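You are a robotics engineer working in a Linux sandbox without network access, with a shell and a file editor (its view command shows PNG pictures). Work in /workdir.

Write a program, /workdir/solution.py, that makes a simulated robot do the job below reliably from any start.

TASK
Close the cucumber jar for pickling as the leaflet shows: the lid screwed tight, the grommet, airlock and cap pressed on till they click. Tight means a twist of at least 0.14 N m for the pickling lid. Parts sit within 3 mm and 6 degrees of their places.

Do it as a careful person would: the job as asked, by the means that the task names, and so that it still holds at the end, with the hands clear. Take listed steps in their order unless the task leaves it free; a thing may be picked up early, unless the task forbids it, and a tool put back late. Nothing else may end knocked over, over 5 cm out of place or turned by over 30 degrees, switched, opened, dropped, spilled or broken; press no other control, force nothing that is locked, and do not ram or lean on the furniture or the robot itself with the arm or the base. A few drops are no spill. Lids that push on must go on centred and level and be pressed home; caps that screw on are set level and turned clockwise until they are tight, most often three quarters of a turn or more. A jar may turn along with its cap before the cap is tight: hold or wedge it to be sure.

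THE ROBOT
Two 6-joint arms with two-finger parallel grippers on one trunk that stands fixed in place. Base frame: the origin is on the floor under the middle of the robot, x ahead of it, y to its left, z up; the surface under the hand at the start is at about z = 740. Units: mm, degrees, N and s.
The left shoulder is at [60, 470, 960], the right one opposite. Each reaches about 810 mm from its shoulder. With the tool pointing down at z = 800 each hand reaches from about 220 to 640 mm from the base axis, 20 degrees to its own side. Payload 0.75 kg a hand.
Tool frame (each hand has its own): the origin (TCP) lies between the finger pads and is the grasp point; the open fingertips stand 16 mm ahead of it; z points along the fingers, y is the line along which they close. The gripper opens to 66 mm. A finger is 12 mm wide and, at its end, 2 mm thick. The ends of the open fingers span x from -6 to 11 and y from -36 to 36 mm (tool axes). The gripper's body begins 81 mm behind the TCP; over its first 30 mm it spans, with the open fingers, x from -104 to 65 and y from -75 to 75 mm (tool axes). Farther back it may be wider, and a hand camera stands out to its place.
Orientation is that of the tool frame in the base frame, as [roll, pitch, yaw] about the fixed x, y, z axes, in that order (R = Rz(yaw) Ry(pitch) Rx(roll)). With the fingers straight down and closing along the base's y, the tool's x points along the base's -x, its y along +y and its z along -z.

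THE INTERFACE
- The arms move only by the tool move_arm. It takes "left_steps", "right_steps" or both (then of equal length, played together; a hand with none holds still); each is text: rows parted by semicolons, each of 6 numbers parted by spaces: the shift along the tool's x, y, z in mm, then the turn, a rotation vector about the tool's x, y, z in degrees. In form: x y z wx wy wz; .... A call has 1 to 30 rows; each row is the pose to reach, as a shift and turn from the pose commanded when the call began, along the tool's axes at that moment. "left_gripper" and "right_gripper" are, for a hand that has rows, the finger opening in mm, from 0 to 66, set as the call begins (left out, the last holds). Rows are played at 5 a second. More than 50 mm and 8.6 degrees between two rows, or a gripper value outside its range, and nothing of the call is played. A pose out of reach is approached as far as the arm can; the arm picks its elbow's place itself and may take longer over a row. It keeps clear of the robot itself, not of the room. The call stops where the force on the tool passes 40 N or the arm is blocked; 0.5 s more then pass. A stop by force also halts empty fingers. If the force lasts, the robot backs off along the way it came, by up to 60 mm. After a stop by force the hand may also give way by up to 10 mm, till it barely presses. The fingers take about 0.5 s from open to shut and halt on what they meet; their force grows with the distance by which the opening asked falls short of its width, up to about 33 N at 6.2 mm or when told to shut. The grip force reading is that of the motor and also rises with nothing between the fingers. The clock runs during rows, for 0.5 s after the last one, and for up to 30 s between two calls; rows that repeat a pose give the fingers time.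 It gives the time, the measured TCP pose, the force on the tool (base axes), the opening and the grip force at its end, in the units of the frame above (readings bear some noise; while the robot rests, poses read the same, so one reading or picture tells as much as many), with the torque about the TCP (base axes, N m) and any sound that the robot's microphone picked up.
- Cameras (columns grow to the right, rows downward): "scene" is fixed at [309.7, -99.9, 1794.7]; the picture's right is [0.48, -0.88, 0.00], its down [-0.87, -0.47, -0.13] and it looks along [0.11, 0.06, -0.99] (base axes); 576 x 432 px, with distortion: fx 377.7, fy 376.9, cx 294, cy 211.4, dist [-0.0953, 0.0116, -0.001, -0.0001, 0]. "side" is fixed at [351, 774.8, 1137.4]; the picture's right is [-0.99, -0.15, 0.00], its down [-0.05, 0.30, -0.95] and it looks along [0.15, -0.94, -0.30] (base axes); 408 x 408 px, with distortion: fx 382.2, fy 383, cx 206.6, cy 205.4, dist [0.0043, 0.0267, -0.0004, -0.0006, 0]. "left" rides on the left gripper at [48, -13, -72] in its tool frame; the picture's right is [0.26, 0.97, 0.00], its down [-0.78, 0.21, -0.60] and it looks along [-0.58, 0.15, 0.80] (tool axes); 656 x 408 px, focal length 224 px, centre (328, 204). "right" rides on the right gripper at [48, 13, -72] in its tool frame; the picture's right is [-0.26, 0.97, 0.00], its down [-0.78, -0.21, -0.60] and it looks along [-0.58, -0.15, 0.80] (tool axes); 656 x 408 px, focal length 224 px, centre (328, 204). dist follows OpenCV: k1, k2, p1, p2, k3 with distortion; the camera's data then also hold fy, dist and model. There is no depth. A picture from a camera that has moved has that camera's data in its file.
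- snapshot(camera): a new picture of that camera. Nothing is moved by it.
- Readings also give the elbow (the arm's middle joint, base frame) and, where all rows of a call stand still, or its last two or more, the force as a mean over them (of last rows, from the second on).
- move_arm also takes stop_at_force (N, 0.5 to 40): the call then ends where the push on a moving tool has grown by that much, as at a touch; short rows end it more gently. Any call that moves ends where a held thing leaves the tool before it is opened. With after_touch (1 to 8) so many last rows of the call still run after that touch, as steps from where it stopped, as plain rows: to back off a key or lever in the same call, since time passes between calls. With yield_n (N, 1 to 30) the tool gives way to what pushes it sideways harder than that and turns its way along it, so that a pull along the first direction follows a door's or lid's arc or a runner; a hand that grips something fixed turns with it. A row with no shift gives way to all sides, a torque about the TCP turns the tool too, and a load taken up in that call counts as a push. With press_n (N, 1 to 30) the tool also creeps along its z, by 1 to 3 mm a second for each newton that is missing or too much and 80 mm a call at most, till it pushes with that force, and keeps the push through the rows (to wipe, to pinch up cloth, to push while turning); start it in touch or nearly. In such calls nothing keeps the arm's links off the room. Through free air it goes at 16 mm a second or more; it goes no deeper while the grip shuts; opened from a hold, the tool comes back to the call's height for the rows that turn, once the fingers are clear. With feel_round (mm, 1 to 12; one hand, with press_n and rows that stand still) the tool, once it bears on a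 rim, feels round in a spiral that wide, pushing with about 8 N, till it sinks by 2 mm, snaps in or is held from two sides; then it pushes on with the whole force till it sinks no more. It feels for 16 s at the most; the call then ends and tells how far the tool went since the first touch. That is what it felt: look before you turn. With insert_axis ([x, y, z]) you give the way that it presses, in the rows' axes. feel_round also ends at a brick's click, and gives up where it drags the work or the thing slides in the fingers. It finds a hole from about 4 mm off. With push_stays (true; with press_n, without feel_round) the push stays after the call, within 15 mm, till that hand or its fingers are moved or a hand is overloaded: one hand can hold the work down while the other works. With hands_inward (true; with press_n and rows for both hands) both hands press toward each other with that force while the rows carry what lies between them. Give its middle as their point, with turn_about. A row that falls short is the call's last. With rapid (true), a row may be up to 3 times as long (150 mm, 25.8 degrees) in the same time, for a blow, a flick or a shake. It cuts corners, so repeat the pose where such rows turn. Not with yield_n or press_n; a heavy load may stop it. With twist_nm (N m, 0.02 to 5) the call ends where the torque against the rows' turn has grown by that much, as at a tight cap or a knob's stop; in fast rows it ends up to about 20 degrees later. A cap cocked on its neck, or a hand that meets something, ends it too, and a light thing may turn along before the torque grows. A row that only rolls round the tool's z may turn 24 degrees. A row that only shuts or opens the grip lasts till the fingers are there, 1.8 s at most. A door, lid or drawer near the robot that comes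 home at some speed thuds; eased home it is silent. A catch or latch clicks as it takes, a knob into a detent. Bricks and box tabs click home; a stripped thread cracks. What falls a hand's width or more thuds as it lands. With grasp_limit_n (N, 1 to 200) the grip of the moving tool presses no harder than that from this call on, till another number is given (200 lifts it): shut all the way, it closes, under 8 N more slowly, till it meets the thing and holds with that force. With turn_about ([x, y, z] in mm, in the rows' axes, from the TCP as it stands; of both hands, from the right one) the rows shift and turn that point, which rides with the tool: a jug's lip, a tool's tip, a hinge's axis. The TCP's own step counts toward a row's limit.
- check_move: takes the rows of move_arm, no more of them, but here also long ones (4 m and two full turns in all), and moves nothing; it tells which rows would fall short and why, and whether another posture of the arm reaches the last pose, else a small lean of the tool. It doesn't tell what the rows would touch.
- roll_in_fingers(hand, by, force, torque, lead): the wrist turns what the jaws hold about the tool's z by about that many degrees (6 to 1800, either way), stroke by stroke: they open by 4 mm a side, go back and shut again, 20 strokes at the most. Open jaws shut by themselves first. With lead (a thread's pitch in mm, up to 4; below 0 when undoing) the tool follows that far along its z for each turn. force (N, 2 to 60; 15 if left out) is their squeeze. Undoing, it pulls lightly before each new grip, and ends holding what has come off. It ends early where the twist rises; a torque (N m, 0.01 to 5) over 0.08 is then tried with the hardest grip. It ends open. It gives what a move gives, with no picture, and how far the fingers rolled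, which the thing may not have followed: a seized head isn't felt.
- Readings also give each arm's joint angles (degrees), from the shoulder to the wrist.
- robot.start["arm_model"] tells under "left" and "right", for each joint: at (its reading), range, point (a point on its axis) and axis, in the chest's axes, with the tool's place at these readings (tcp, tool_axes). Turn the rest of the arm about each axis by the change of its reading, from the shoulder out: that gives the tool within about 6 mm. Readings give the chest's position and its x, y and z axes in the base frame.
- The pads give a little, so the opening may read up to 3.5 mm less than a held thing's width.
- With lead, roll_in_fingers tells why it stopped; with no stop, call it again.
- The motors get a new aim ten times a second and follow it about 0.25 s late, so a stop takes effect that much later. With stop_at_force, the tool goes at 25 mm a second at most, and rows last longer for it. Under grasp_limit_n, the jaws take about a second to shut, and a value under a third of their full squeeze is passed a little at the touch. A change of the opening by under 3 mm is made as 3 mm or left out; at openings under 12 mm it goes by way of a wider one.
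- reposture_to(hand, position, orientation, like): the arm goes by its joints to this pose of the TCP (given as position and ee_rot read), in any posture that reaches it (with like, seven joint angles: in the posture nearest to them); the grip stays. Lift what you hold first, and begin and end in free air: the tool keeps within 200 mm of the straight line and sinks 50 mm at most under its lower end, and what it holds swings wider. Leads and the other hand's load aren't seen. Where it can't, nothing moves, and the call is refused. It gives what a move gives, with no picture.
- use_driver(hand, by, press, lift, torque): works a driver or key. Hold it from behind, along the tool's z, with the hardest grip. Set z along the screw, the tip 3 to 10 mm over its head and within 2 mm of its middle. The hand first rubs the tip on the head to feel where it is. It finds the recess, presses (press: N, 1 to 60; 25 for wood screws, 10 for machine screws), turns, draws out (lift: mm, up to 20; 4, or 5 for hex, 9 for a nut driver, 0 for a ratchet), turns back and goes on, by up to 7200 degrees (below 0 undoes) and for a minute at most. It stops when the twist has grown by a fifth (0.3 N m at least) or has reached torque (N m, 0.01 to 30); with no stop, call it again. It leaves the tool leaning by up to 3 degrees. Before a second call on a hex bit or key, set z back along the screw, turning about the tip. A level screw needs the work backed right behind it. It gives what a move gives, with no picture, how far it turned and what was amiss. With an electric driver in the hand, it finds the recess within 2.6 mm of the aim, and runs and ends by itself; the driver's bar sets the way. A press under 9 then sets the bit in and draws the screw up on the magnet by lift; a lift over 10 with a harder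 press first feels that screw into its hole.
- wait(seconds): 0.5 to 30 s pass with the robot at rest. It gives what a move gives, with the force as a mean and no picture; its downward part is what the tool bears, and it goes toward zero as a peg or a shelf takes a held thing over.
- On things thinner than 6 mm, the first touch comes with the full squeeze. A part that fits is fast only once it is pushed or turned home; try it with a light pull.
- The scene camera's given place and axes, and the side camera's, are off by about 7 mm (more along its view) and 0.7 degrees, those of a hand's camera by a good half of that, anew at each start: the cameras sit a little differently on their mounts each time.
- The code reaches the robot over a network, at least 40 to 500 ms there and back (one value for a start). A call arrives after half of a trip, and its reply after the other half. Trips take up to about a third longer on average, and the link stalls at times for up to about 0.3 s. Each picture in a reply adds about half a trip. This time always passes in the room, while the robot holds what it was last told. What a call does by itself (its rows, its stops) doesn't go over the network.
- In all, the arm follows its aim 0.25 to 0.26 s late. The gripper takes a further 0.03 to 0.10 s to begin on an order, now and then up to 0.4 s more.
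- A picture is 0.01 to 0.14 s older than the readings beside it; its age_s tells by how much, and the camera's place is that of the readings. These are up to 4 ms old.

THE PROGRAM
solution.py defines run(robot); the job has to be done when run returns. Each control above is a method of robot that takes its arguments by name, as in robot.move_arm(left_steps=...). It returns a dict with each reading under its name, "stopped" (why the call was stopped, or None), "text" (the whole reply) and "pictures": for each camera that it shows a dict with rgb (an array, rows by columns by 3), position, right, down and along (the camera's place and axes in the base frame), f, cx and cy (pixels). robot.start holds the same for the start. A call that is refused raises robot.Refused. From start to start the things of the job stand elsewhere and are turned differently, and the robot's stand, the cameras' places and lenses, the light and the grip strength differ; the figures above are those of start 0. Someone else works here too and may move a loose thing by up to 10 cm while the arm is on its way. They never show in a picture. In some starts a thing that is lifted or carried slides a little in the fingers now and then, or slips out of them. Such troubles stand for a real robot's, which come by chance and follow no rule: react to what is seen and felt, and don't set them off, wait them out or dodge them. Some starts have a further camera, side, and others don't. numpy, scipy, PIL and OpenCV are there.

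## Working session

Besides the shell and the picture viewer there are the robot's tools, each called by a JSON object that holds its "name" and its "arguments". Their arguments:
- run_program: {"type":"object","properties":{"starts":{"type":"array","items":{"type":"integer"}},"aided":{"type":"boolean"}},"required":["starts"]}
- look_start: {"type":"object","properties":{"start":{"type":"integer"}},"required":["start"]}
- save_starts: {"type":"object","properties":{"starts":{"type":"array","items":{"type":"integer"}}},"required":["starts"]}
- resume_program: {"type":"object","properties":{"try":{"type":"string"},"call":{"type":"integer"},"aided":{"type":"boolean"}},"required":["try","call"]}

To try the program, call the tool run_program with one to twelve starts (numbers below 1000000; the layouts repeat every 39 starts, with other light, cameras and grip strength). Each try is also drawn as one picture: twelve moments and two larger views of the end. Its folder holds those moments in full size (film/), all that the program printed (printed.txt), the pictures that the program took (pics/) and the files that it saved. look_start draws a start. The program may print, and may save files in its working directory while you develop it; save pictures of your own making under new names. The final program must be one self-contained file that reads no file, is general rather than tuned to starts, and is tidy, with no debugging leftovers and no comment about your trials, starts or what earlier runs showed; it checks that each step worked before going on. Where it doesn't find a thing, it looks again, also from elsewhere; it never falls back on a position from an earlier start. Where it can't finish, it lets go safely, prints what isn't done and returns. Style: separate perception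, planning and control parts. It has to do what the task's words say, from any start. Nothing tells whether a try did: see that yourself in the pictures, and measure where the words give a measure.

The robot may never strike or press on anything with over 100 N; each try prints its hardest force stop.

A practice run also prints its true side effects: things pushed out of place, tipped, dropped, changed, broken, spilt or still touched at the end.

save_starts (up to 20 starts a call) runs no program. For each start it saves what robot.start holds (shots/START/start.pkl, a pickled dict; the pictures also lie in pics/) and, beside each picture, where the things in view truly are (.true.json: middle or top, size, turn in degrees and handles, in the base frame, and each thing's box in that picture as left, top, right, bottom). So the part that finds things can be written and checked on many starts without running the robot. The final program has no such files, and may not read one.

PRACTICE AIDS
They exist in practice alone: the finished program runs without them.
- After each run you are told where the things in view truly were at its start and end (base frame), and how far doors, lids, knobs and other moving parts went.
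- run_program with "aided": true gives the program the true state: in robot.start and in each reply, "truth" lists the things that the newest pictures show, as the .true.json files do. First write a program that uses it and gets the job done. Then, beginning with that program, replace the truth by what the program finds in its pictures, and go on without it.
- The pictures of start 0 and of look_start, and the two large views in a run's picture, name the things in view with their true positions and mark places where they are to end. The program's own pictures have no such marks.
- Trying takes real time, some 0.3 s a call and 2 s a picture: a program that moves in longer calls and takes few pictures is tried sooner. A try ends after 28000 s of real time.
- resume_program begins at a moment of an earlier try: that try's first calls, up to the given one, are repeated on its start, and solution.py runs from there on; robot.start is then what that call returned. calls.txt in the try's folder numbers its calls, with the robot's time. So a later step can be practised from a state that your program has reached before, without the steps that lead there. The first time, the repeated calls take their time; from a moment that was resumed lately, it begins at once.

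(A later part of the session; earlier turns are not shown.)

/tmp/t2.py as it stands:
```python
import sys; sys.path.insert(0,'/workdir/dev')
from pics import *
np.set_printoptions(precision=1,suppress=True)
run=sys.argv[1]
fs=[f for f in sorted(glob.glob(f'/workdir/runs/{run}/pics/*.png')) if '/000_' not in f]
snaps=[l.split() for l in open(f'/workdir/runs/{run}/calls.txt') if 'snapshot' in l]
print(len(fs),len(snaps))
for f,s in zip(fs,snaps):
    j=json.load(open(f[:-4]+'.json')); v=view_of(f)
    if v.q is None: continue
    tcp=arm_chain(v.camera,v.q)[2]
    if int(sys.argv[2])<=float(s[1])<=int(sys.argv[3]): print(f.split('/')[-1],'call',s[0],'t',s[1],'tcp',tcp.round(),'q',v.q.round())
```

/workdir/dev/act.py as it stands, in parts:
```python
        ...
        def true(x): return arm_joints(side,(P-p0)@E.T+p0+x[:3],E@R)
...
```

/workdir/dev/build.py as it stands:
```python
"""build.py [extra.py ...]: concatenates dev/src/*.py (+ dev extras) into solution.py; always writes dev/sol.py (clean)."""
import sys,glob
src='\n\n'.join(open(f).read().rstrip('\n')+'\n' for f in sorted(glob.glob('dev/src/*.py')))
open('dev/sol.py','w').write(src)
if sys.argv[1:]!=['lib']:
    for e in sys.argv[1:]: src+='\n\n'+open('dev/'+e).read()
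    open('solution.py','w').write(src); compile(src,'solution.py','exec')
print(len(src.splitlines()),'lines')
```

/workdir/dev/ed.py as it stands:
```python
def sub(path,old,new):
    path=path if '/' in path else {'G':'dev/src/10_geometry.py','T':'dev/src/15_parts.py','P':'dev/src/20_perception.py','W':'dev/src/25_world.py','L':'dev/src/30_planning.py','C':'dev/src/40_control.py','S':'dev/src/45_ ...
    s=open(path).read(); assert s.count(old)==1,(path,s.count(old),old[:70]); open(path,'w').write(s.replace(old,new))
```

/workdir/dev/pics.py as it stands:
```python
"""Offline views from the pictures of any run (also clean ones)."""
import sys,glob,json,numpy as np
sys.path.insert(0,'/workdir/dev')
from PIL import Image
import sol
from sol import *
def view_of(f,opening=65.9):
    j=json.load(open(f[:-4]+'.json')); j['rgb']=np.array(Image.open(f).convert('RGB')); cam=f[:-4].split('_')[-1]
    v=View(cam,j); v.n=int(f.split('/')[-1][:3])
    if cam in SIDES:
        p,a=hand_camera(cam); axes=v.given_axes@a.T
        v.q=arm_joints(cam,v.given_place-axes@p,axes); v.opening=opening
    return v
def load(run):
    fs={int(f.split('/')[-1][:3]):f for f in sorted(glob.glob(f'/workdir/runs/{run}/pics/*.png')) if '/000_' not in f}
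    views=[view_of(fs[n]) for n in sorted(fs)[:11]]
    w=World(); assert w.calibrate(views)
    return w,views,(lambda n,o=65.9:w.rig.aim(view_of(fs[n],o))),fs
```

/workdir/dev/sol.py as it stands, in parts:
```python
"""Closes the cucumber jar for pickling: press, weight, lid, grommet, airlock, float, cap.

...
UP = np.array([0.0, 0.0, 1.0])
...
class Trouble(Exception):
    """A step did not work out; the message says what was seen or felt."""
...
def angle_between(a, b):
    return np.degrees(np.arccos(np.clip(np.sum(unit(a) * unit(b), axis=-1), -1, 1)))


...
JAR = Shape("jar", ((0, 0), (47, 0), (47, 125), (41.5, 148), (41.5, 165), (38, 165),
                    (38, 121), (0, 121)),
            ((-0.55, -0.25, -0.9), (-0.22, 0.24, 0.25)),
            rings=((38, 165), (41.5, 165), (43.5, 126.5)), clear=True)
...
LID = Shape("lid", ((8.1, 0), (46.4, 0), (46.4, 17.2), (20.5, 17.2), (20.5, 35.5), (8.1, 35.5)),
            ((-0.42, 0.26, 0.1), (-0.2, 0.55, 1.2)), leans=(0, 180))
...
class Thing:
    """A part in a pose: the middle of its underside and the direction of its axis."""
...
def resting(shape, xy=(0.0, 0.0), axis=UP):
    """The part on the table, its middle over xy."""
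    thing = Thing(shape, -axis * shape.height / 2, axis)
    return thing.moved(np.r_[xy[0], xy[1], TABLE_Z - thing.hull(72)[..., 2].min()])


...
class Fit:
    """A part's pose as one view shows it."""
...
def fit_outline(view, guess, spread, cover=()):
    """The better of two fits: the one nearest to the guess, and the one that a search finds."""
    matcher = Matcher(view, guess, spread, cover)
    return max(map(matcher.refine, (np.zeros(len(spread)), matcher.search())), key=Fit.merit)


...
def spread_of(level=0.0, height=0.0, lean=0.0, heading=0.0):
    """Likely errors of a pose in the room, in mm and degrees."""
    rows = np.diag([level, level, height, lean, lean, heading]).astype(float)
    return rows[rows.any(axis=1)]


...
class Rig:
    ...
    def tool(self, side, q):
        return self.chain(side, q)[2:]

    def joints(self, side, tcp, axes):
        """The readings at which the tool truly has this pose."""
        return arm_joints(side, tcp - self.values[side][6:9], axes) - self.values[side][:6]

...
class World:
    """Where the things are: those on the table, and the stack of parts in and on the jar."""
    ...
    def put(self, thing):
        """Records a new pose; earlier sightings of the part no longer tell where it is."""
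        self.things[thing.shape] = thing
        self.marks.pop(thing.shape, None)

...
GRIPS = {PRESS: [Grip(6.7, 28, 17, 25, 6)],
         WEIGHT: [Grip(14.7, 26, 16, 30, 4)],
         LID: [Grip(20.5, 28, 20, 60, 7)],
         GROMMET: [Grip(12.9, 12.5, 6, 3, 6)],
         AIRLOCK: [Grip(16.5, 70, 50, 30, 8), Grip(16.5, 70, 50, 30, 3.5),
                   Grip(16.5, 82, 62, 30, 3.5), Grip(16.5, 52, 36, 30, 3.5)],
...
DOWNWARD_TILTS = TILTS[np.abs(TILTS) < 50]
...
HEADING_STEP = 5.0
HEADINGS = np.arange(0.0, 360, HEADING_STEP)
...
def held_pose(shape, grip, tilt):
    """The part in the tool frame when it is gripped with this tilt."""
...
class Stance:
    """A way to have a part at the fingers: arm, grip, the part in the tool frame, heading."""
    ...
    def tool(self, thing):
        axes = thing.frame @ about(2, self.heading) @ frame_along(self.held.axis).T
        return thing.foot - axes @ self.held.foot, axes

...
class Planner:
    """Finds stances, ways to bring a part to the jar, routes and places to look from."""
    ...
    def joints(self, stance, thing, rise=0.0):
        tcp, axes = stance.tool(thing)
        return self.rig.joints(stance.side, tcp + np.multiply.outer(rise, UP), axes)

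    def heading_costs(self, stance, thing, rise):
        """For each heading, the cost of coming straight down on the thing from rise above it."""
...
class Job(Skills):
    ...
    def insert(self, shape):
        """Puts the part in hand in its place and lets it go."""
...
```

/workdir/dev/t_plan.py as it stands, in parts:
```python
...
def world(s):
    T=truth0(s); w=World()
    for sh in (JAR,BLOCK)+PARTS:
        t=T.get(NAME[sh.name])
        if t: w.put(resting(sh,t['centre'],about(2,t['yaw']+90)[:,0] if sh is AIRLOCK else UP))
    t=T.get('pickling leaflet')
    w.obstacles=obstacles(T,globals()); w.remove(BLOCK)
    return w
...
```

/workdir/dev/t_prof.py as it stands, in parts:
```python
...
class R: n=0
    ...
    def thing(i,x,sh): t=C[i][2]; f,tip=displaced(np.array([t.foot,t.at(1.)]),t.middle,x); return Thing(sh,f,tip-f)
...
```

```bash
cd /workdir && cat > /tmp/t4.py <<'E'
import sys; sys.path.insert(0,'/workdir/dev')
from pics import *
from PIL import ImageDraw
np.set_printoptions(precision=1,suppress=True,linewidth=160)
w,views,V,fs=load('056_start220')
lid=Thing(LID,np.array([512,60,899.]))
ns=[190,192,206,217,230,234,243,256,257,270,271,274,283,294]
W,H=400,249; im=Image.new('RGB',(4*W,4*H))
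for i,n in enumerate(ns):
    v=V(n,55); f=max((fit_outline(v,lid,spread_of(d,2,1.5)) for d in (3,8)),key=Fit.merit); lid=Thing(LID,f.thing.foot)
    print(n,f.thing.foot,'lean %.1f'%angle_between(f.thing.axis,UP),'sup %.2f vis %.2f'%(f.support,f.visible),'tcp',w.rig.tool('left',v.q)[0])
    t=Image.open(fs[n]).resize((W,H)); ImageDraw.Draw(t).text((4,4),str(n),fill=(255,0,0)); im.paste(t,(i%4*W,i//4*H))
im.save('v/m220.png')
E
python3 /tmp/t4.py
```

```text
190 [522.3  50.  899.8] lean 0.7 sup 0.95 vis 0.99 tcp [ 497.3   78.3 1018. ]
192 [524.1  49.7 899.8] lean 1.3 sup 0.84 vis 0.92 tcp [522.   50.3 974.6]
206 [528.   49.3 898.5] lean 0.7 sup 0.78 vis 0.96 tcp [523.6  48.3 955.8]
217 [531.9  49.6 897.1] lean 0.2 sup 0.69 vis 0.92 tcp [527.   48.1 944.3]
230 [518.5  46.7 894.9] lean 0.1 sup 0.21 vis 0.83 tcp [531.3  47.1 947.7]
234 [531.6  50.7 895.9] lean 0.8 sup 0.98 vis 0.89 tcp [ 529.7   56.7 1001.8]
243 [535.2  49.2 896.9] lean 0.9 sup 0.84 vis 0.93 tcp [527.2  50.5 964.8]
256 [532.  54. 894.] lean 2.1 sup 0.34 vis 0.86 tcp [531.8  48.2 936.6]
257 [536.4  48.8 895.1] lean 1.4 sup 0.84 vis 0.91 tcp [531.3  48.7 934.6]
270 [531.4  47.7 893.1] lean 1.4 sup 0.19 vis 0.89 tcp [533.5  45.7 947.3]
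271 [545.7  53.  887.6] lean 0.8 sup 0.46 vis 0.97 tcp [533.5  45.7 947.5]
274 [541.4  52.6 893.2] lean 0.6 sup 0.88 vis 0.96 tcp [527.7  57.7 996.3]
283 [543.7  52.3 893.7] lean 1.3 sup 0.83 vis 0.90 tcp [538.2  53.  970.1]
294 [549.8  48.8 895. ] lean 0.6 sup 0.93 vis 0.87 tcp [ 519.5   55.9 1014.4]
```

View /workdir/v/m220.png

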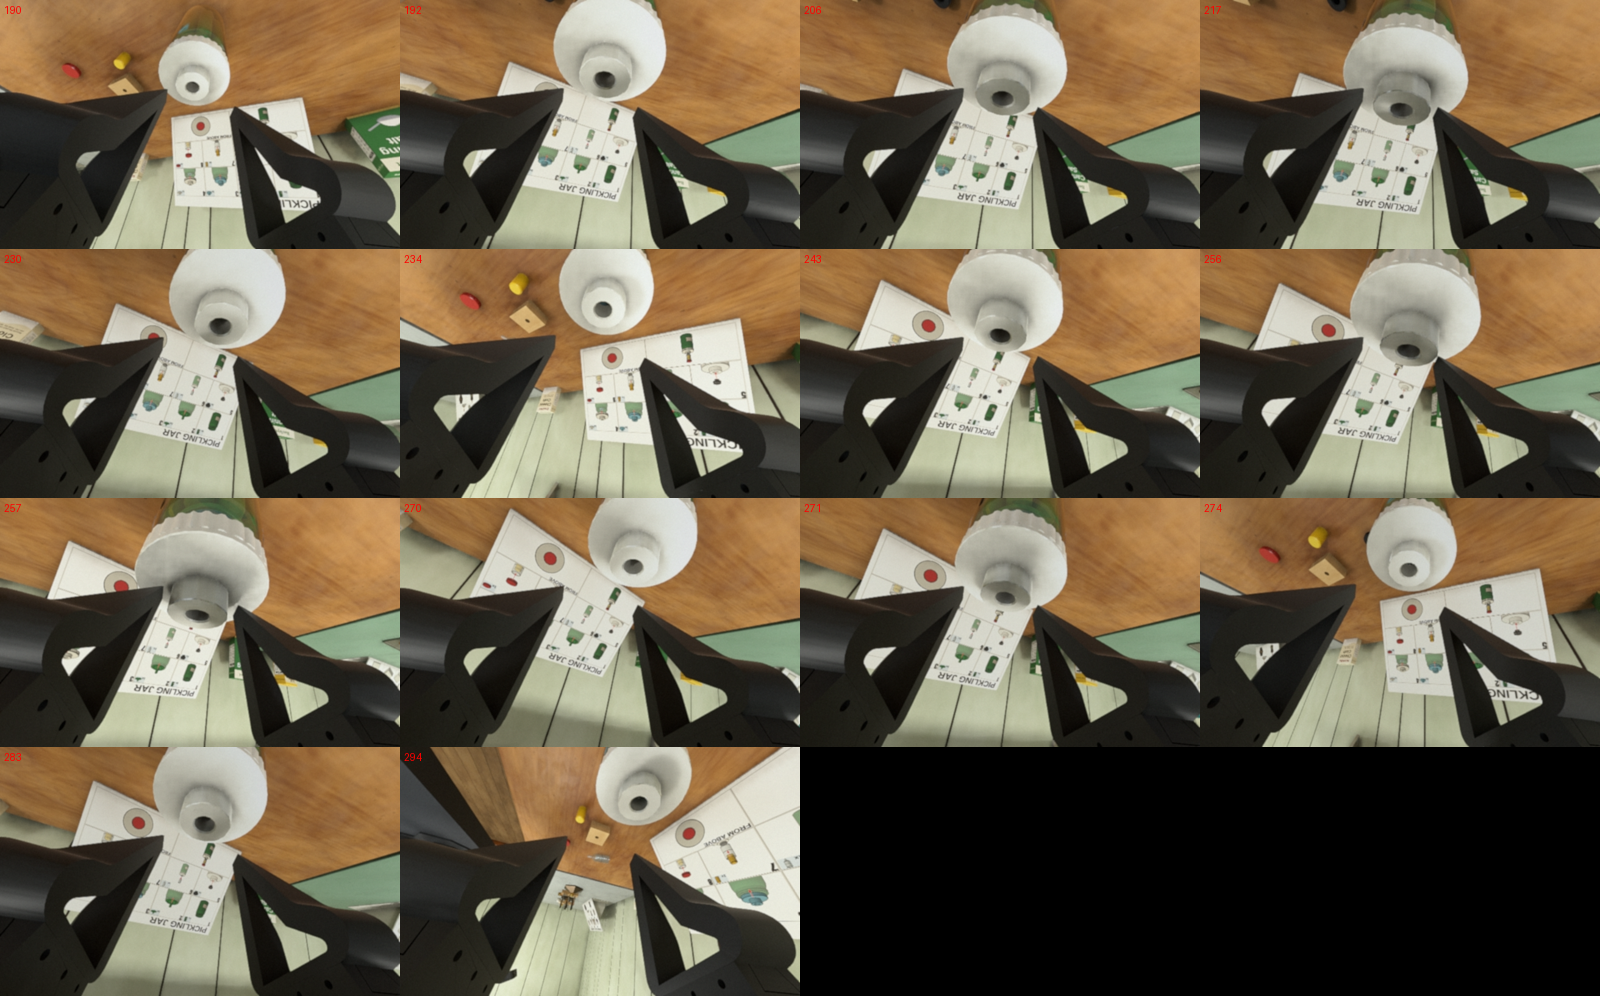

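```bash
cd /workdir && cp solution.py dev/solution_67eeb152.py && python3 - <<'E'
import sys; sys.path.insert(0,'dev')
from ed import sub
sub('L','''        """The stance to begin a clockwise stroke on the lid with, and the angle that it allows."""
        grip, options = GRIPS[LID][0], []
        for arm, tilt in product(self.world.hands, DOWNWARD_TILTS):
            stance = Stance(arm, grip, held_pose(LID, grip, tilt), HEADINGS)
            costs, q = self.heading_costs(stance, lid, 25), self.joints(stance, lid)
            smooth = np.abs(q - np.roll(q, 1, axis=0)).max(axis=1) < 2.5 * HEADING_STEP
            smooth &= np.roll(costs, 1) < 9
            for start in np.flatnonzero(costs < 9):
''','''        """The stance to begin a clockwise stroke on the lid with, and the angle that it allows.

        A stretched arm sags and drags the jar, so the elbow stays well bent if that can be done.
        """
        options = self.strokes(lid, side, 44) or self.strokes(lid, side, 0)
        if not options:
            raise Trouble("neither arm can turn the lid")
        return min(options, key=lambda option: option[0].cost)

    def strokes(self, lid, side, least_bend):
        """All stances and angles of strokes during which the elbow keeps this bend."""
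        grip, options = GRIPS[LID][0], []
        for arm, tilt in product(self.world.hands, DOWNWARD_TILTS):
            stance = Stance(arm, grip, held_pose(LID, grip, tilt), HEADINGS)
            costs, q = self.heading_costs(stance, lid, 25), self.joints(stance, lid)
            usable = (costs < 9) & (q[:, 2] > least_bend)
            smooth = np.abs(q - np.roll(q, 1, axis=0)).max(axis=1) < 2.5 * HEADING_STEP
            smooth &= np.roll(usable, 1)
            for start in np.flatnonzero(usable):
''')
sub('L','''                    options.append((replace(stance, heading=HEADINGS[start], cost=cost), span))
        if not options:
            raise Trouble("neither arm can turn the lid")
        return min(options, key=lambda option: option[0].cost)
''','''                    options.append((replace(stance, heading=HEADINGS[start], cost=cost), span))
        return options
''')
E
python3 dev/build.py lib; cat > /tmp/t5.py <<'E'
import sys,json,glob; sys.path.insert(0,'/workdir/dev')
from sol import *
def tilt_of(h): return np.degrees(np.arctan2(-h.axis[0],-h.axis[2]))
pts=[]
for k in range(39):
    d=json.load(open(sorted(glob.glob(f'/workdir/shots/{k}/pics/*scene*.true.json'))[0])); d=d if isinstance(d,list) else d['things']
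    j=[t for t in d if t['name']=='cucumber jar']
    if j: pts.append((k,j[0]['centre'][:2]))
pts+=[(-1,p) for p in ((520,51),(538,64),(560,0),(590,0),(610,-30),(630,100),(640,-200))]
for k,xy in pts:
    w=World(); w.put(resting(JAR,xy)); lid=Thing(LID,np.r_[xy,899.]); w.put(lid); w.stack.append(LID); P=Planner(w); side='left' if xy[1]>0 else 'right'
    out=[]
    for b in (0,44):
        o=P.strokes(lid,side,b)
        if o: s,span=min(o,key=lambda o:o[0].cost); q=P.joints(replace(s,heading=s.heading-np.arange(0,span+1,5)),lid); out.append('%-5s tilt %3.0f head %3.0f span %3.0f q3 %3.0f cost %4.1f'%(s.side,tilt_of(s.held),s.heading,span,q[:,2].min(),s.cost))
        else: out.append('none')
    if out[0]!=out[1] or k<0: print('%2d'%k,xy,' | '.join(out))
E
python3 /tmp/t5.py
```

```text
2411 lines
 2 [510.0, -69.0] right tilt  18 head  95 span 110 q3  33 cost  4.2 | right tilt  24 head  95 span 105 q3  45 cost  4.8
 3 [441.0, 18.0] left  tilt  18 head  15 span 130 q3  36 cost  3.7 | left  tilt  18 head   0 span 100 q3  46 cost  4.3
 7 [496.0, -53.0] right tilt  18 head 100 span 110 q3  33 cost  4.2 | right tilt  24 head  95 span 105 q3  45 cost  4.8
10 [572.0, -77.0] right tilt  30 head  80 span  85 q3  35 cost  6.4 | right tilt  36 head  80 span  85 q3  46 cost  7.3
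25 [512.0, 60.0] left  tilt  24 head  15 span 115 q3  36 cost  4.6 | left  tilt  24 head   5 span  95 q3  45 cost  5.1
29 [459.0, -72.0] right tilt   6 head 125 span 160 q3  40 cost  2.6 | right tilt  12 head 120 span 150 q3  44 cost  2.9
32 [471.0, -49.0] right tilt  18 head 115 span 140 q3  33 cost  3.6 | right tilt  18 head 100 span 110 q3  45 cost  4.0
-1 (520, 51) left  tilt  24 head   5 span  95 q3  36 cost  5.2 | left  tilt  30 head   5 span  95 q3  46 cost  5.9
-1 (538, 64) left  tilt  24 head   5 span  90 q3  34 cost  5.4 | left  tilt  30 head   5 span  90 q3  45 cost  6.1
-1 (560, 0) right tilt  42 head  80 span  75 q3  32 cost  9.1 | right tilt  42 head  70 span  55 q3  44 cost 10.4
-1 (590, 0) right tilt  48 head  75 span  65 q3  33 cost 11.0 | right tilt  48 head  65 span  45 q3  45 cost 12.9
-1 (610, -30) right tilt  48 head  75 span  70 q3  31 cost 10.7 | right tilt  48 head  65 span  50 q3  45 cost 12.3
-1 (630, 100) left  tilt  42 head   5 span  80 q3  31 cost  8.8 | left  tilt  42 head   0 span  65 q3  44 cost  9.5
-1 (640, -200) right tilt  30 head  70 span  90 q3  37 cost  6.2 | right tilt  30 head  60 span  70 q3  46 cost  7.0
```

```bash
cd /workdir && python3 dev/build.py && md5sum solution.py && awk 'length>100' solution.py | wc -l
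```

```text
2411 lines
d0b04350ccf2a512e8d82d4e35bb38d1  solution.py
0
```

{"name": "run_program", "arguments": {"starts": [220,224,227,236,237,241,244,259]}}

```text
start 220: the program ran to its end; ended at 646 s after 365 calls; force stops 0; side effects: none; picture: runs/057_start220/film.png
truly, at the start (base frame, mm): cucumber jar middle [512.0, 60.0, 822.0], turned 7.0 degrees; pickle press middle [384.0, 204.0, 759.0], turned -58.0 degrees; pickling weight middle [384.0, 22.0, 757.0], turned -177.0 degrees; airlock float middle [484.0, -139.0, 761.0], turned -131.0 degrees; pickling lid middle [551.0, 290.0, 758.0], turned -102.0 degrees; grommet middle [541.0, -46.0, 748.0], turned -152.0 degrees; airlock middle [597.0, -336.0, 757.0], turned -75.0 degrees; airlock cap middle [451.0, -312.0, 746.0], turned 31.0 degrees; airlock block middle [550.0, -200.0, 754.0], turned -90.0 degrees
truly, at the end (base frame, mm): cucumber jar middle [512.0, 57.0, 822.0], turned 3.0 degrees; pickle press middle [513.0, 57.0, 881.0], turned -57.0 degrees; pickling weight middle [512.0, 57.0, 883.0], turned -171.0 degrees; airlock float middle [512.0, 56.0, 971.0], turned -33.0 degrees; pickling lid middle [512.0, 57.0, 909.0], turned 150.0 degrees; grommet middle [512.0, 57.0, 928.0], turned 174.0 degrees; airlock middle [512.0, 57.0, 962.0], turned 146.0 degrees; airlock cap middle [512.0, 57.0, 1006.0], turned 165.0 degrees
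press: in place
weight: in place
lid: tight, with a twist of 0.59 N m read at the wrist
lid: in place
grommet: in place
airlock: in place
float: in place
cap: in place

start 224: the program ran to its end; ended at 559 s after 368 calls; force stops 0; side effects: none; picture: runs/057_start224/film.png
truly, at the start (base frame, mm): cucumber jar middle [459.0, -72.0, 822.0], turned -9.0 degrees; pickle press middle [481.0, 51.0, 759.0], turned -52.0 degrees; pickling weight middle [585.0, -101.0, 757.0], turned -8.0 degrees; airlock float middle [437.0, -171.0, 761.0], turned -31.0 degrees; pickling lid middle [574.0, 270.0, 758.0], turned 168.0 degrees; grommet middle [579.0, -326.0, 748.0], turned -168.0 degrees; airlock middle [567.0, -185.0, 757.0], turned -105.0 degrees; airlock cap middle [416.0, -251.0, 746.0], turned -142.0 degrees; airlock block middle [550.0, -250.0, 754.0], turned -90.0 degrees
truly, at the end (base frame, mm): cucumber jar middle [458.0, -72.0, 822.0], turned -11.0 degrees; pickle press middle [459.0, -72.0, 881.0], turned -84.0 degrees; pickling weight middle [459.0, -72.0, 883.0], turned -40.0 degrees; airlock float middle [459.0, -72.0, 971.0], turned -9.0 degrees; pickling lid middle [458.0, -72.0, 909.0], turned 60.0 degrees; grommet middle [458.0, -72.0, 928.0], turned 36.0 degrees; airlock middle [458.0, -72.0, 962.0], turned -52.0 degrees; airlock cap middle [458.0, -72.0, 1007.0], turned -157.0 degrees
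press: in place
weight: in place
lid: tight, with a twist of 0.69 N m read at the wrist
lid: in place
grommet: in place
airlock: in place
float: in place
cap: in place

start 227: the program ran to its end; ended at 495 s after 361 calls; force stops 0; side effects: none; picture: runs/057_start227/film.png
truly, at the start (base frame, mm): cucumber jar middle [471.0, -49.0, 822.0], turned -58.0 degrees; pickle press middle [331.0, 69.0, 759.0], turned 170.0 degrees; pickling weight middle [344.0, -60.0, 757.0], turned -52.0 degrees; airlock float middle [304.0, -386.0, 761.0], turned -5.0 degrees; pickling lid middle [315.0, 357.0, 758.0], turned 41.0 degrees; grommet middle [456.0, -361.0, 748.0], turned -47.0 degrees; airlock middle [482.0, -452.0, 757.0], turned -40.0 degrees; airlock cap middle [336.0, -257.0, 746.0], turned 131.0 degrees; airlock block middle [450.0, -200.0, 754.0], turned -90.0 degrees; pickling leaflet middle [704.0, -119.0, 873.0], turned -104.0 degrees
truly, at the end (base frame, mm): cucumber jar middle [471.0, -48.0, 823.0], turned -57.0 degrees; pickle press middle [471.0, -47.0, 881.0], turned 150.0 degrees; pickling weight middle [470.0, -48.0, 883.0], turned -61.0 degrees; airlock float middle [471.0, -50.0, 971.0], turned -55.0 degrees; pickling lid middle [471.0, -48.0, 909.0], turned 40.0 degrees; grommet middle [471.0, -48.0, 928.0], turned -123.0 degrees; airlock middle [471.0, -48.0, 962.0], turned -68.0 degrees; airlock cap middle [471.0, -48.0, 1007.0], turned 75.0 degrees
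press: in place
weight: in place
lid: the arm did not get there: stopped in row 4 (left hand): the held thing left the tool; the commanded pose is now the measured one
lid: tight, with a twist of 0.42 N m read at the wrist
lid: in place
grommet: in place
airlock: in place
float: in place
cap: in place

start 236: the program ran to its end; ended at 534 s after 368 calls; force stops 0; side effects: none; picture: runs/057_start236/film.png
truly, at the start (base frame, mm): cucumber jar middle [510.0, -70.0, 822.0], turned 93.0 degrees; pickle press middle [268.0, -89.0, 759.0], turned 20.0 degrees; pickling weight middle [370.0, 138.0, 757.0], turned 16.0 degrees; airlock float middle [490.0, -235.0, 761.0], turned -56.0 degrees; pickling lid middle [493.0, 73.0, 758.0], turned -170.0 degrees; grommet middle [583.0, -159.0, 748.0], turned -101.0 degrees; airlock middle [408.0, -94.0, 757.0], turned 4.0 degrees; airlock cap middle [570.0, -348.0, 746.0], turned -119.0 degrees; airlock block middle [450.0, -350.0, 754.0], turned -90.0 degrees
truly, at the end (base frame, mm): cucumber jar middle [511.0, -71.0, 823.0], turned 90.0 degrees; pickle press middle [512.0, -69.0, 881.0], turned 2.0 degrees; pickling weight middle [513.0, -68.0, 883.0], turned -5.0 degrees; airlock float middle [510.0, -71.0, 971.0], turned -7.0 degrees; pickling lid middle [511.0, -71.0, 909.0], turned 103.0 degrees; grommet middle [511.0, -71.0, 928.0], turned -118.0 degrees; airlock middle [511.0, -71.0, 962.0], turned 139.0 degrees; airlock cap middle [511.0, -71.0, 1007.0], turned -60.0 degrees; pinwheel middle [300.0, 706.0, 755.0], turned 11.0 degrees; pinwheel middle [380.0, 706.0, 755.0], turned -100.0 degrees; pinwheel middle [460.0, 706.0, 755.0], turned 8.0 degrees; airlock block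 middle [450.0, -350.0, 754.0], turned -90.0 degrees; baking sheet middle [380.0, 745.0, 744.0], turned -90.0 degrees; pinwheel middle [300.0, 784.0, 755.0], turned -45.0 degrees; pinwheel middle [380.0, 784.0, 755.0], turned 94.0 degrees
press: in place
weight: in place
lid: tight, with a twist of 0.55 N m read at the wrist
lid: in place
grommet: in place
airlock: in place
float: in place
cap: in place

start 237: the program ran to its end; ended at 444 s after 324 calls; force stops 0; side effects: none; picture: runs/057_start237/film.png
truly, at the start (base frame, mm): cucumber jar middle [441.0, 18.0, 822.0], turned -146.0 degrees; pickle press middle [330.0, 205.0, 759.0], turned 161.0 degrees; pickling weight middle [328.0, 408.0, 757.0], turned -34.0 degrees; airlock float middle [285.0, -128.0, 761.0], turned -119.0 degrees; pickling lid middle [518.0, 231.0, 758.0], turned -166.0 degrees; grommet middle [469.0, -382.0, 748.0], turned 154.0 degrees; airlock middle [489.0, -270.0, 757.0], turned -84.0 degrees; airlock cap middle [328.0, -26.0, 746.0], turned -142.0 degrees; airlock block middle [450.0, -150.0, 754.0], turned -90.0 degrees
truly, at the end (base frame, mm): cucumber jar middle [442.0, 18.0, 823.0], turned -150.0 degrees; pickle press middle [442.0, 18.0, 881.0], turned -169.0 degrees; pickling weight middle [442.0, 19.0, 883.0], turned 6.0 degrees; airlock float middle [441.0, 17.0, 971.0], turned -101.0 degrees; pickling lid middle [442.0, 18.0, 909.0], turned 80.0 degrees; grommet middle [442.0, 18.0, 928.0], turned 51.0 degrees; airlock middle [442.0, 18.0, 962.0], turned -55.0 degrees; airlock cap middle [442.0, 18.0, 1007.0], turned -133.0 degrees
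press: in place
weight: in place
lid: tight, with a twist of 0.62 N m read at the wrist
lid: in place
grommet: in place
airlock: in place
float: in place
cap: in place

start 241: the program ran to its end; ended at 517 s after 344 calls; force stops 0; side effects: none; picture: runs/057_start241/film.png
truly, at the start (base frame, mm): cucumber jar middle [496.0, -53.0, 822.0], turned -79.0 degrees; pickle press middle [263.0, 69.0, 759.0], turned -176.0 degrees; pickling weight middle [309.0, 284.0, 757.0], turned 45.0 degrees; airlock float middle [303.0, -240.0, 761.0], turned -44.0 degrees; pickling lid middle [475.0, 134.0, 758.0], turned 83.0 degrees; grommet middle [244.0, -230.0, 748.0], turned 100.0 degrees; airlock middle [363.0, -47.0, 757.0], turned -117.0 degrees; airlock cap middle [564.0, -324.0, 746.0], turned -13.0 degrees; airlock block middle [450.0, -200.0, 754.0], turned -90.0 degrees; pickling leaflet middle [723.0, 114.0, 873.0], turned -72.0 degrees
truly, at the end (base frame, mm): cucumber jar middle [495.0, -56.0, 822.0], turned -88.0 degrees; pickle press middle [495.0, -55.0, 881.0], turned 151.0 degrees; pickling weight middle [494.0, -55.0, 883.0], turned -83.0 degrees; airlock float middle [493.0, -56.0, 971.0], turned 20.0 degrees; pickling lid middle [495.0, -56.0, 909.0], turned -95.0 degrees; grommet middle [494.0, -55.0, 928.0], turned 6.0 degrees; airlock middle [494.0, -55.0, 962.0], turned 163.0 degrees; airlock cap middle [494.0, -55.0, 1006.0], turned 42.0 degrees
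press: in place
weight: in place
lid: tight, with a twist of 0.50 N m read at the wrist
lid: in place
grommet: in place
airlock: in place
float: in place
cap: in place

start 244: the program ran to its end; ended at 614 s after 435 calls; force stops 0; side effects: none; picture: runs/057_start244/film.png
truly, at the start (base frame, mm): cucumber jar middle [571.0, -78.0, 822.0], turned 169.0 degrees; pickle press middle [552.0, 41.0, 759.0], turned 105.0 degrees; pickling weight middle [349.0, 41.0, 757.0], turned 142.0 degrees; airlock float middle [385.0, -59.0, 761.0], turned 3.0 degrees; pickling lid middle [501.0, 310.0, 758.0], turned -103.0 degrees; grommet middle [473.0, -85.0, 748.0], turned -56.0 degrees; airlock middle [389.0, -144.0, 757.0], turned -56.0 degrees; airlock cap middle [620.0, -212.0, 746.0], turned 92.0 degrees; airlock block middle [500.0, -200.0, 754.0], turned -90.0 degrees
truly, at the end (base frame, mm): cucumber jar middle [571.0, -78.0, 822.0], turned 169.0 degrees; pickle press middle [572.0, -78.0, 881.0], turned 81.0 degrees; pickling weight middle [571.0, -77.0, 883.0], turned 116.0 degrees; airlock float middle [569.0, -78.0, 971.0], turned -78.0 degrees; pickling lid middle [571.0, -78.0, 909.0], turned 101.0 degrees; grommet middle [571.0, -78.0, 928.0], turned -84.0 degrees; airlock middle [571.0, -78.0, 962.0], turned -73.0 degrees; airlock cap middle [571.0, -78.0, 1006.0], turned 76.0 degrees
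press: in place
weight: in place
lid: the lid is not where it was
lid: tight, with a twist of 0.46 N m read at the wrist
lid: in place
grommet: in place
airlock: in place
float: in place
cap: in place

start 259: the program ran to its end; ended at 1138 s after 641 calls; force stops 0; side effects: none; picture: runs/057_start259/film.png
truly, at the start (base frame, mm): cucumber jar middle [512.0, 60.0, 822.0], turned 7.0 degrees; pickle press middle [383.0, 204.0, 759.0], turned -58.0 degrees; pickling weight middle [384.0, 22.0, 757.0], turned -177.0 degrees; airlock float middle [484.0, -139.0, 761.0], turned -131.0 degrees; pickling lid middle [550.0, 290.0, 758.0], turned -102.0 degrees; grommet middle [541.0, -46.0, 748.0], turned -152.0 degrees; airlock middle [598.0, -336.0, 757.0], turned -75.0 degrees; airlock cap middle [451.0, -312.0, 746.0], turned 32.0 degrees; airlock block middle [550.0, -200.0, 754.0], turned -90.0 degrees
truly, at the end (base frame, mm): cucumber jar middle [519.0, 59.0, 822.0], turned 0.0 degrees; pickle press middle [520.0, 60.0, 881.0], turned -63.0 degrees; pickling weight middle [521.0, 60.0, 883.0], turned -176.0 degrees; airlock float middle [519.0, 57.0, 1006.0], turned 171.0 degrees; pickling lid middle [519.0, 59.0, 909.0], turned 148.0 degrees; grommet middle [519.0, 59.0, 928.0], turned -114.0 degrees; airlock middle [519.0, 59.0, 962.0], turned -129.0 degrees; airlock cap middle [451.0, -312.0, 746.0], turned 32.0 degrees
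press: in place
weight: in place
lid: tight, with a twist of 0.54 N m read at the wrist
lid: in place
grommet: in place
airlock: in place
float: the float is not where it was
float: the float does not show in its place
float: the float is nowhere to be seen
float: the float is nowhere to be seen
float: the float is nowhere to be seen
float: the float is nowhere to be seen
float: the float is nowhere to be seen
float: the float is nowhere to be seen
Stopped: the float is not in place after 8 attempts. Not done: float, cap.
```

```bash
cd /workdir; python3 /tmp/t2.py 057_start259 480 720 | cut -c1-110; python3 /tmp/t2.py 057_start236 30 230 | cut -c1-110
```

```text
181 181
364_right.png call 322 t 496.2 tcp [ 515.   27. 1087.] q [49. 44. 26. -6. 66.  6.]
368_left.png call 325 t 505.2 tcp [ 505.   91. 1043.] q [42. 30. 54. -6. 72. -1.]
384_left.png call 341 t 525.6 tcp [ 524.   64. 1056.] q [43. 42. 30. -5. 83. -1.]
388_right.png call 344 t 536.7 tcp [ 474. -162.  841.] q [ 48.  45.  68. -32.  78. 110.]
392_right.png call 348 t 543.9 tcp [ 532. -129.  859.] q [35. 55. 39.  2. 85. -2.]
394_right.png call 350 t 546.5 tcp [ 603. -144.  861.] q [30. 59. 33.  2. 75. -3.]
396_right.png call 352 t 548.9 tcp [ 505. -171.  854.] q [34. 35. 80.  1. 53.  1.]
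399_right.png call 354 t 578.8 tcp [ 559. -127.  807.] q [ 47.  63.  44. -41.  75. -85.]
401_right.png call 356 t 580.9 tcp [ 558. -127.  759.] q [ 47.  68.  42. -42.  72. -82.]
406_right.png call 361 t 588.0 tcp [ 562. -129.  803.] q [ 46.  64.  43. -42.  75. -85.]
416_right.png call 371 t 605.8 tcp [305. -80. 814.] q [ 72.  47.  73. -33.  85. -36.]
420_right.png call 374 t 609.4 tcp [312. -54. 768.] q [ 72.  57.  63. -34.  85. -36.]
425_right.png call 379 t 616.5 tcp [313. -52. 812.] q [ 72.  53.  63. -34.  89. -39.]
427_right.png call 381 t 621.1 tcp [ 441.   47. 1084.] q [54. 41. 29. -1. 74.  1.]
430_right.png call 384 t 625.2 tcp [ 514.   50. 1062.] q [48. 42. 39.  4. 51. -6.]
444_right.png call 398 t 641.4 tcp [ 515.   48. 1038.] q [48. 40. 46.  4. 45. -6.]
452_right.png call 405 t 649.6 tcp [ 486.   59. 1085.] q [51. 39. 39.  1. 53. -2.]
456_right.png call 409 t 654.7 tcp [ 465.    5. 1087.] q [50. 35. 40. -0. 70.  1.]
458_right.png call 411 t 657.0 tcp [ 473.   25. 1121.] q [50. 31. 45.  2. 57. -3.]
460_right.png call 413 t 658.8 tcp [ 473.   25. 1121.] q [50. 31. 45.  2. 56. -3.]
462_right.png call 415 t 663.6 tcp [ 262. -196. 1060.] q [51. -2. 93.  4. 92. 51.]
464_right.png call 417 t 666.2 tcp [ 426. -185. 1054.] q [ 31.  29.  51.  16. 109.  12.]
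466_right.png call 419 t 668.9 tcp [ 438. -298. 1038.] q [ 30.  18.  71. -11. 101.  17.]
468_right.png call 421 t 672.7 tcp [ 381. -400. 1051.] q [  7. -14. 108.   9.  74. -79.]
471_right.png call 423 t 675.8 tcp [ 288. -301. 1069.] q [ 31.  -2.  93.   8. 108. -21.]
474_left.png call 426 t 681.7 tcp [ 261.  198. 1058.] q [51. -2. 93.  4. 93. 51.]
476_left.png call 428 t 684.4 tcp [ 429.  193. 1051.] q [ 31.  28.  53.  16. 108.  11.]
478_left.png call 430 t 687.0 tcp [ 440.  297. 1035.] q [ 29.  19.  71. -11. 101.  17.]
480_left.png call 432 t 690.8 tcp [ 382.  399. 1052.] q [  7. -14. 108.   9.  74. -79.]
482_left.png call 434 t 693.9 tcp [ 291.  298. 1067.] q [ 32.  -2.  93.   8. 107. -21.]
486_left.png call 438 t 701.4 tcp [ 505.   96. 1076.] q [42. 40. 28. -5. 93. -2.]
488_left.png call 440 t 703.7 tcp [ 506.   56. 1098.] q [44. 39. 28. -4. 84. -4.]
490_left.png call 442 t 705.6 tcp [ 506.   56. 1096.] q [44. 38. 30. -4. 83. -4.]
492_left.png call 444 t 709.9 tcp [ 263.  197. 1057.] q [51. -2. 93.  4. 91. 51.]
494_left.png call 446 t 712.5 tcp [ 427.  189. 1054.] q [ 31.  28.  53.  16. 108.  12.]
71 71
023_right.png call 19 t 42.5 tcp [498. -61. 984.] q [42. 47. 31.  3. 89.  1.]
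025_right.png call 21 t 46.4 tcp [268. -94. 832.] q [ 61.  20. 111.   1.  36.   7.]
028_right.png call 23 t 48.7 tcp [267. -91. 785.] q [ 61.  26. 112.   0.  28.   8.]
036_right.png call 30 t 57.4 tcp [267. -87. 835.] q [ 62.  20. 110.   0.  36.   8.]
039_right.png call 32 t 61.7 tcp [ 559. -190. 1039.] q [ 27.  37.  39.   6.  89. -13.]
042_right.png call 35 t 65.5 tcp [511. -69. 945.] q [41. 45. 44.  3. 77.  0.]
065_right.png call 54 t 86.5 tcp [509. -67. 901.] q [41. 43. 55.  3. 65.  0.]
071_right.png call 59 t 92.5 tcp [ 500.  -60. 1006.] q [42. 47. 27.  2. 90.  2.]
074_right.png call 61 t 96.2 tcp [367. 137. 844.] q [63. 56. 46.  1. 46.  3.]
076_right.png call 63 t 98.5 tcp [368. 136. 789.] q [63. 61. 47.  0. 41.  4.]
086_right.png call 71 t 108.0 tcp [368. 136. 828.] q [63. 57. 47.  1. 45.  3.]
088_right.png call 73 t 111.0 tcp [459.   9. 994.] q [51. 34. 58. -4. 57. 12.]
092_right.png call 76 t 115.0 tcp [506. -69. 955.] q [41. 30. 73.  2. 45.  1.]
111_right.png call 93 t 133.7 tcp [511. -70. 909.] q [41. 33. 76.  1. 38.  2.]
118_right.png call 99 t 141.0 tcp [498. -61. 998.] q [42. 37. 49.  2. 73.  2.]
121_right.png call 101 t 146.3 tcp [456.  71. 868.] q [ 57.  57.  40. -15.  58.  38.]
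124_right.png call 104 t 150.0 tcp [488.  69. 794.] q [ 57.  60.  52. -36.  34.  58.]
131_right.png call 110 t 157.3 tcp [487.  69. 833.] q [ 57.  56.  52. -32.  38.  53.]
133_right.png call 112 t 160.1 tcp [453.  29. 994.] q [ 56.  33.  64. -21.  46.  36.]
137_right.png call 115 t 164.1 tcp [505. -74. 956.] q [ 44.  25.  85. -16.  29.  27.]
147_right.png call 124 t 174.0 tcp [508. -74. 943.] q [ 44.  26.  86. -19.  26.  30.]
151_right.png call 128 t 179.1 tcp [ 480.  -73. 1057.] q [45. 25. 61. -5. 64. 16.]
154_right.png call 130 t 182.4 tcp [509. -68. 971.] q [ 37.  44.  41.  16.  80. -50.]
167_right.png call 142 t 202.6 tcp [511. -70. 963.] q [ 36.  45.  41.  17.  80. -50.]
176_right.png call 150 t 216.8 tcp [510. -70. 964.] q [ 36.  44.  42.  17.  80. -50.]
```

```bash
cd /workdir && md5sum solution.py && wc -l dev/src/* && ls runs | tail -12 && cat runs/057_start259/printed.txt
```

```text
d0b04350ccf2a512e8d82d4e35bb38d1  solution.py
   122 dev/src/10_geometry.py
   113 dev/src/15_parts.py
   579 dev/src/20_perception.py
   224 dev/src/25_world.py
   378 dev/src/30_planning.py
   199 dev/src/40_control.py
   378 dev/src/45_skills.py
   406 dev/src/50_job.py
  2399 total
056_start220
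056_start221
056_start222
056_start223
057_start220
057_start224
057_start227
057_start236
057_start237
057_start241
057_start244
057_start259
press: in place
weight: in place
lid: tight, with a twist of 0.54 N m read at the wrist
lid: in place
grommet: in place
airlock: in place
float: the float is not where it was
float: the float does not show in its place
float: the float is nowhere to be seen
float: the float is nowhere to be seen
float: the float is nowhere to be seen
float: the float is nowhere to be seen
float: the float is nowhere to be seen
float: the float is nowhere to be seen
Stopped: the float is not in place after 8 attempts. Not done: float, cap.
```

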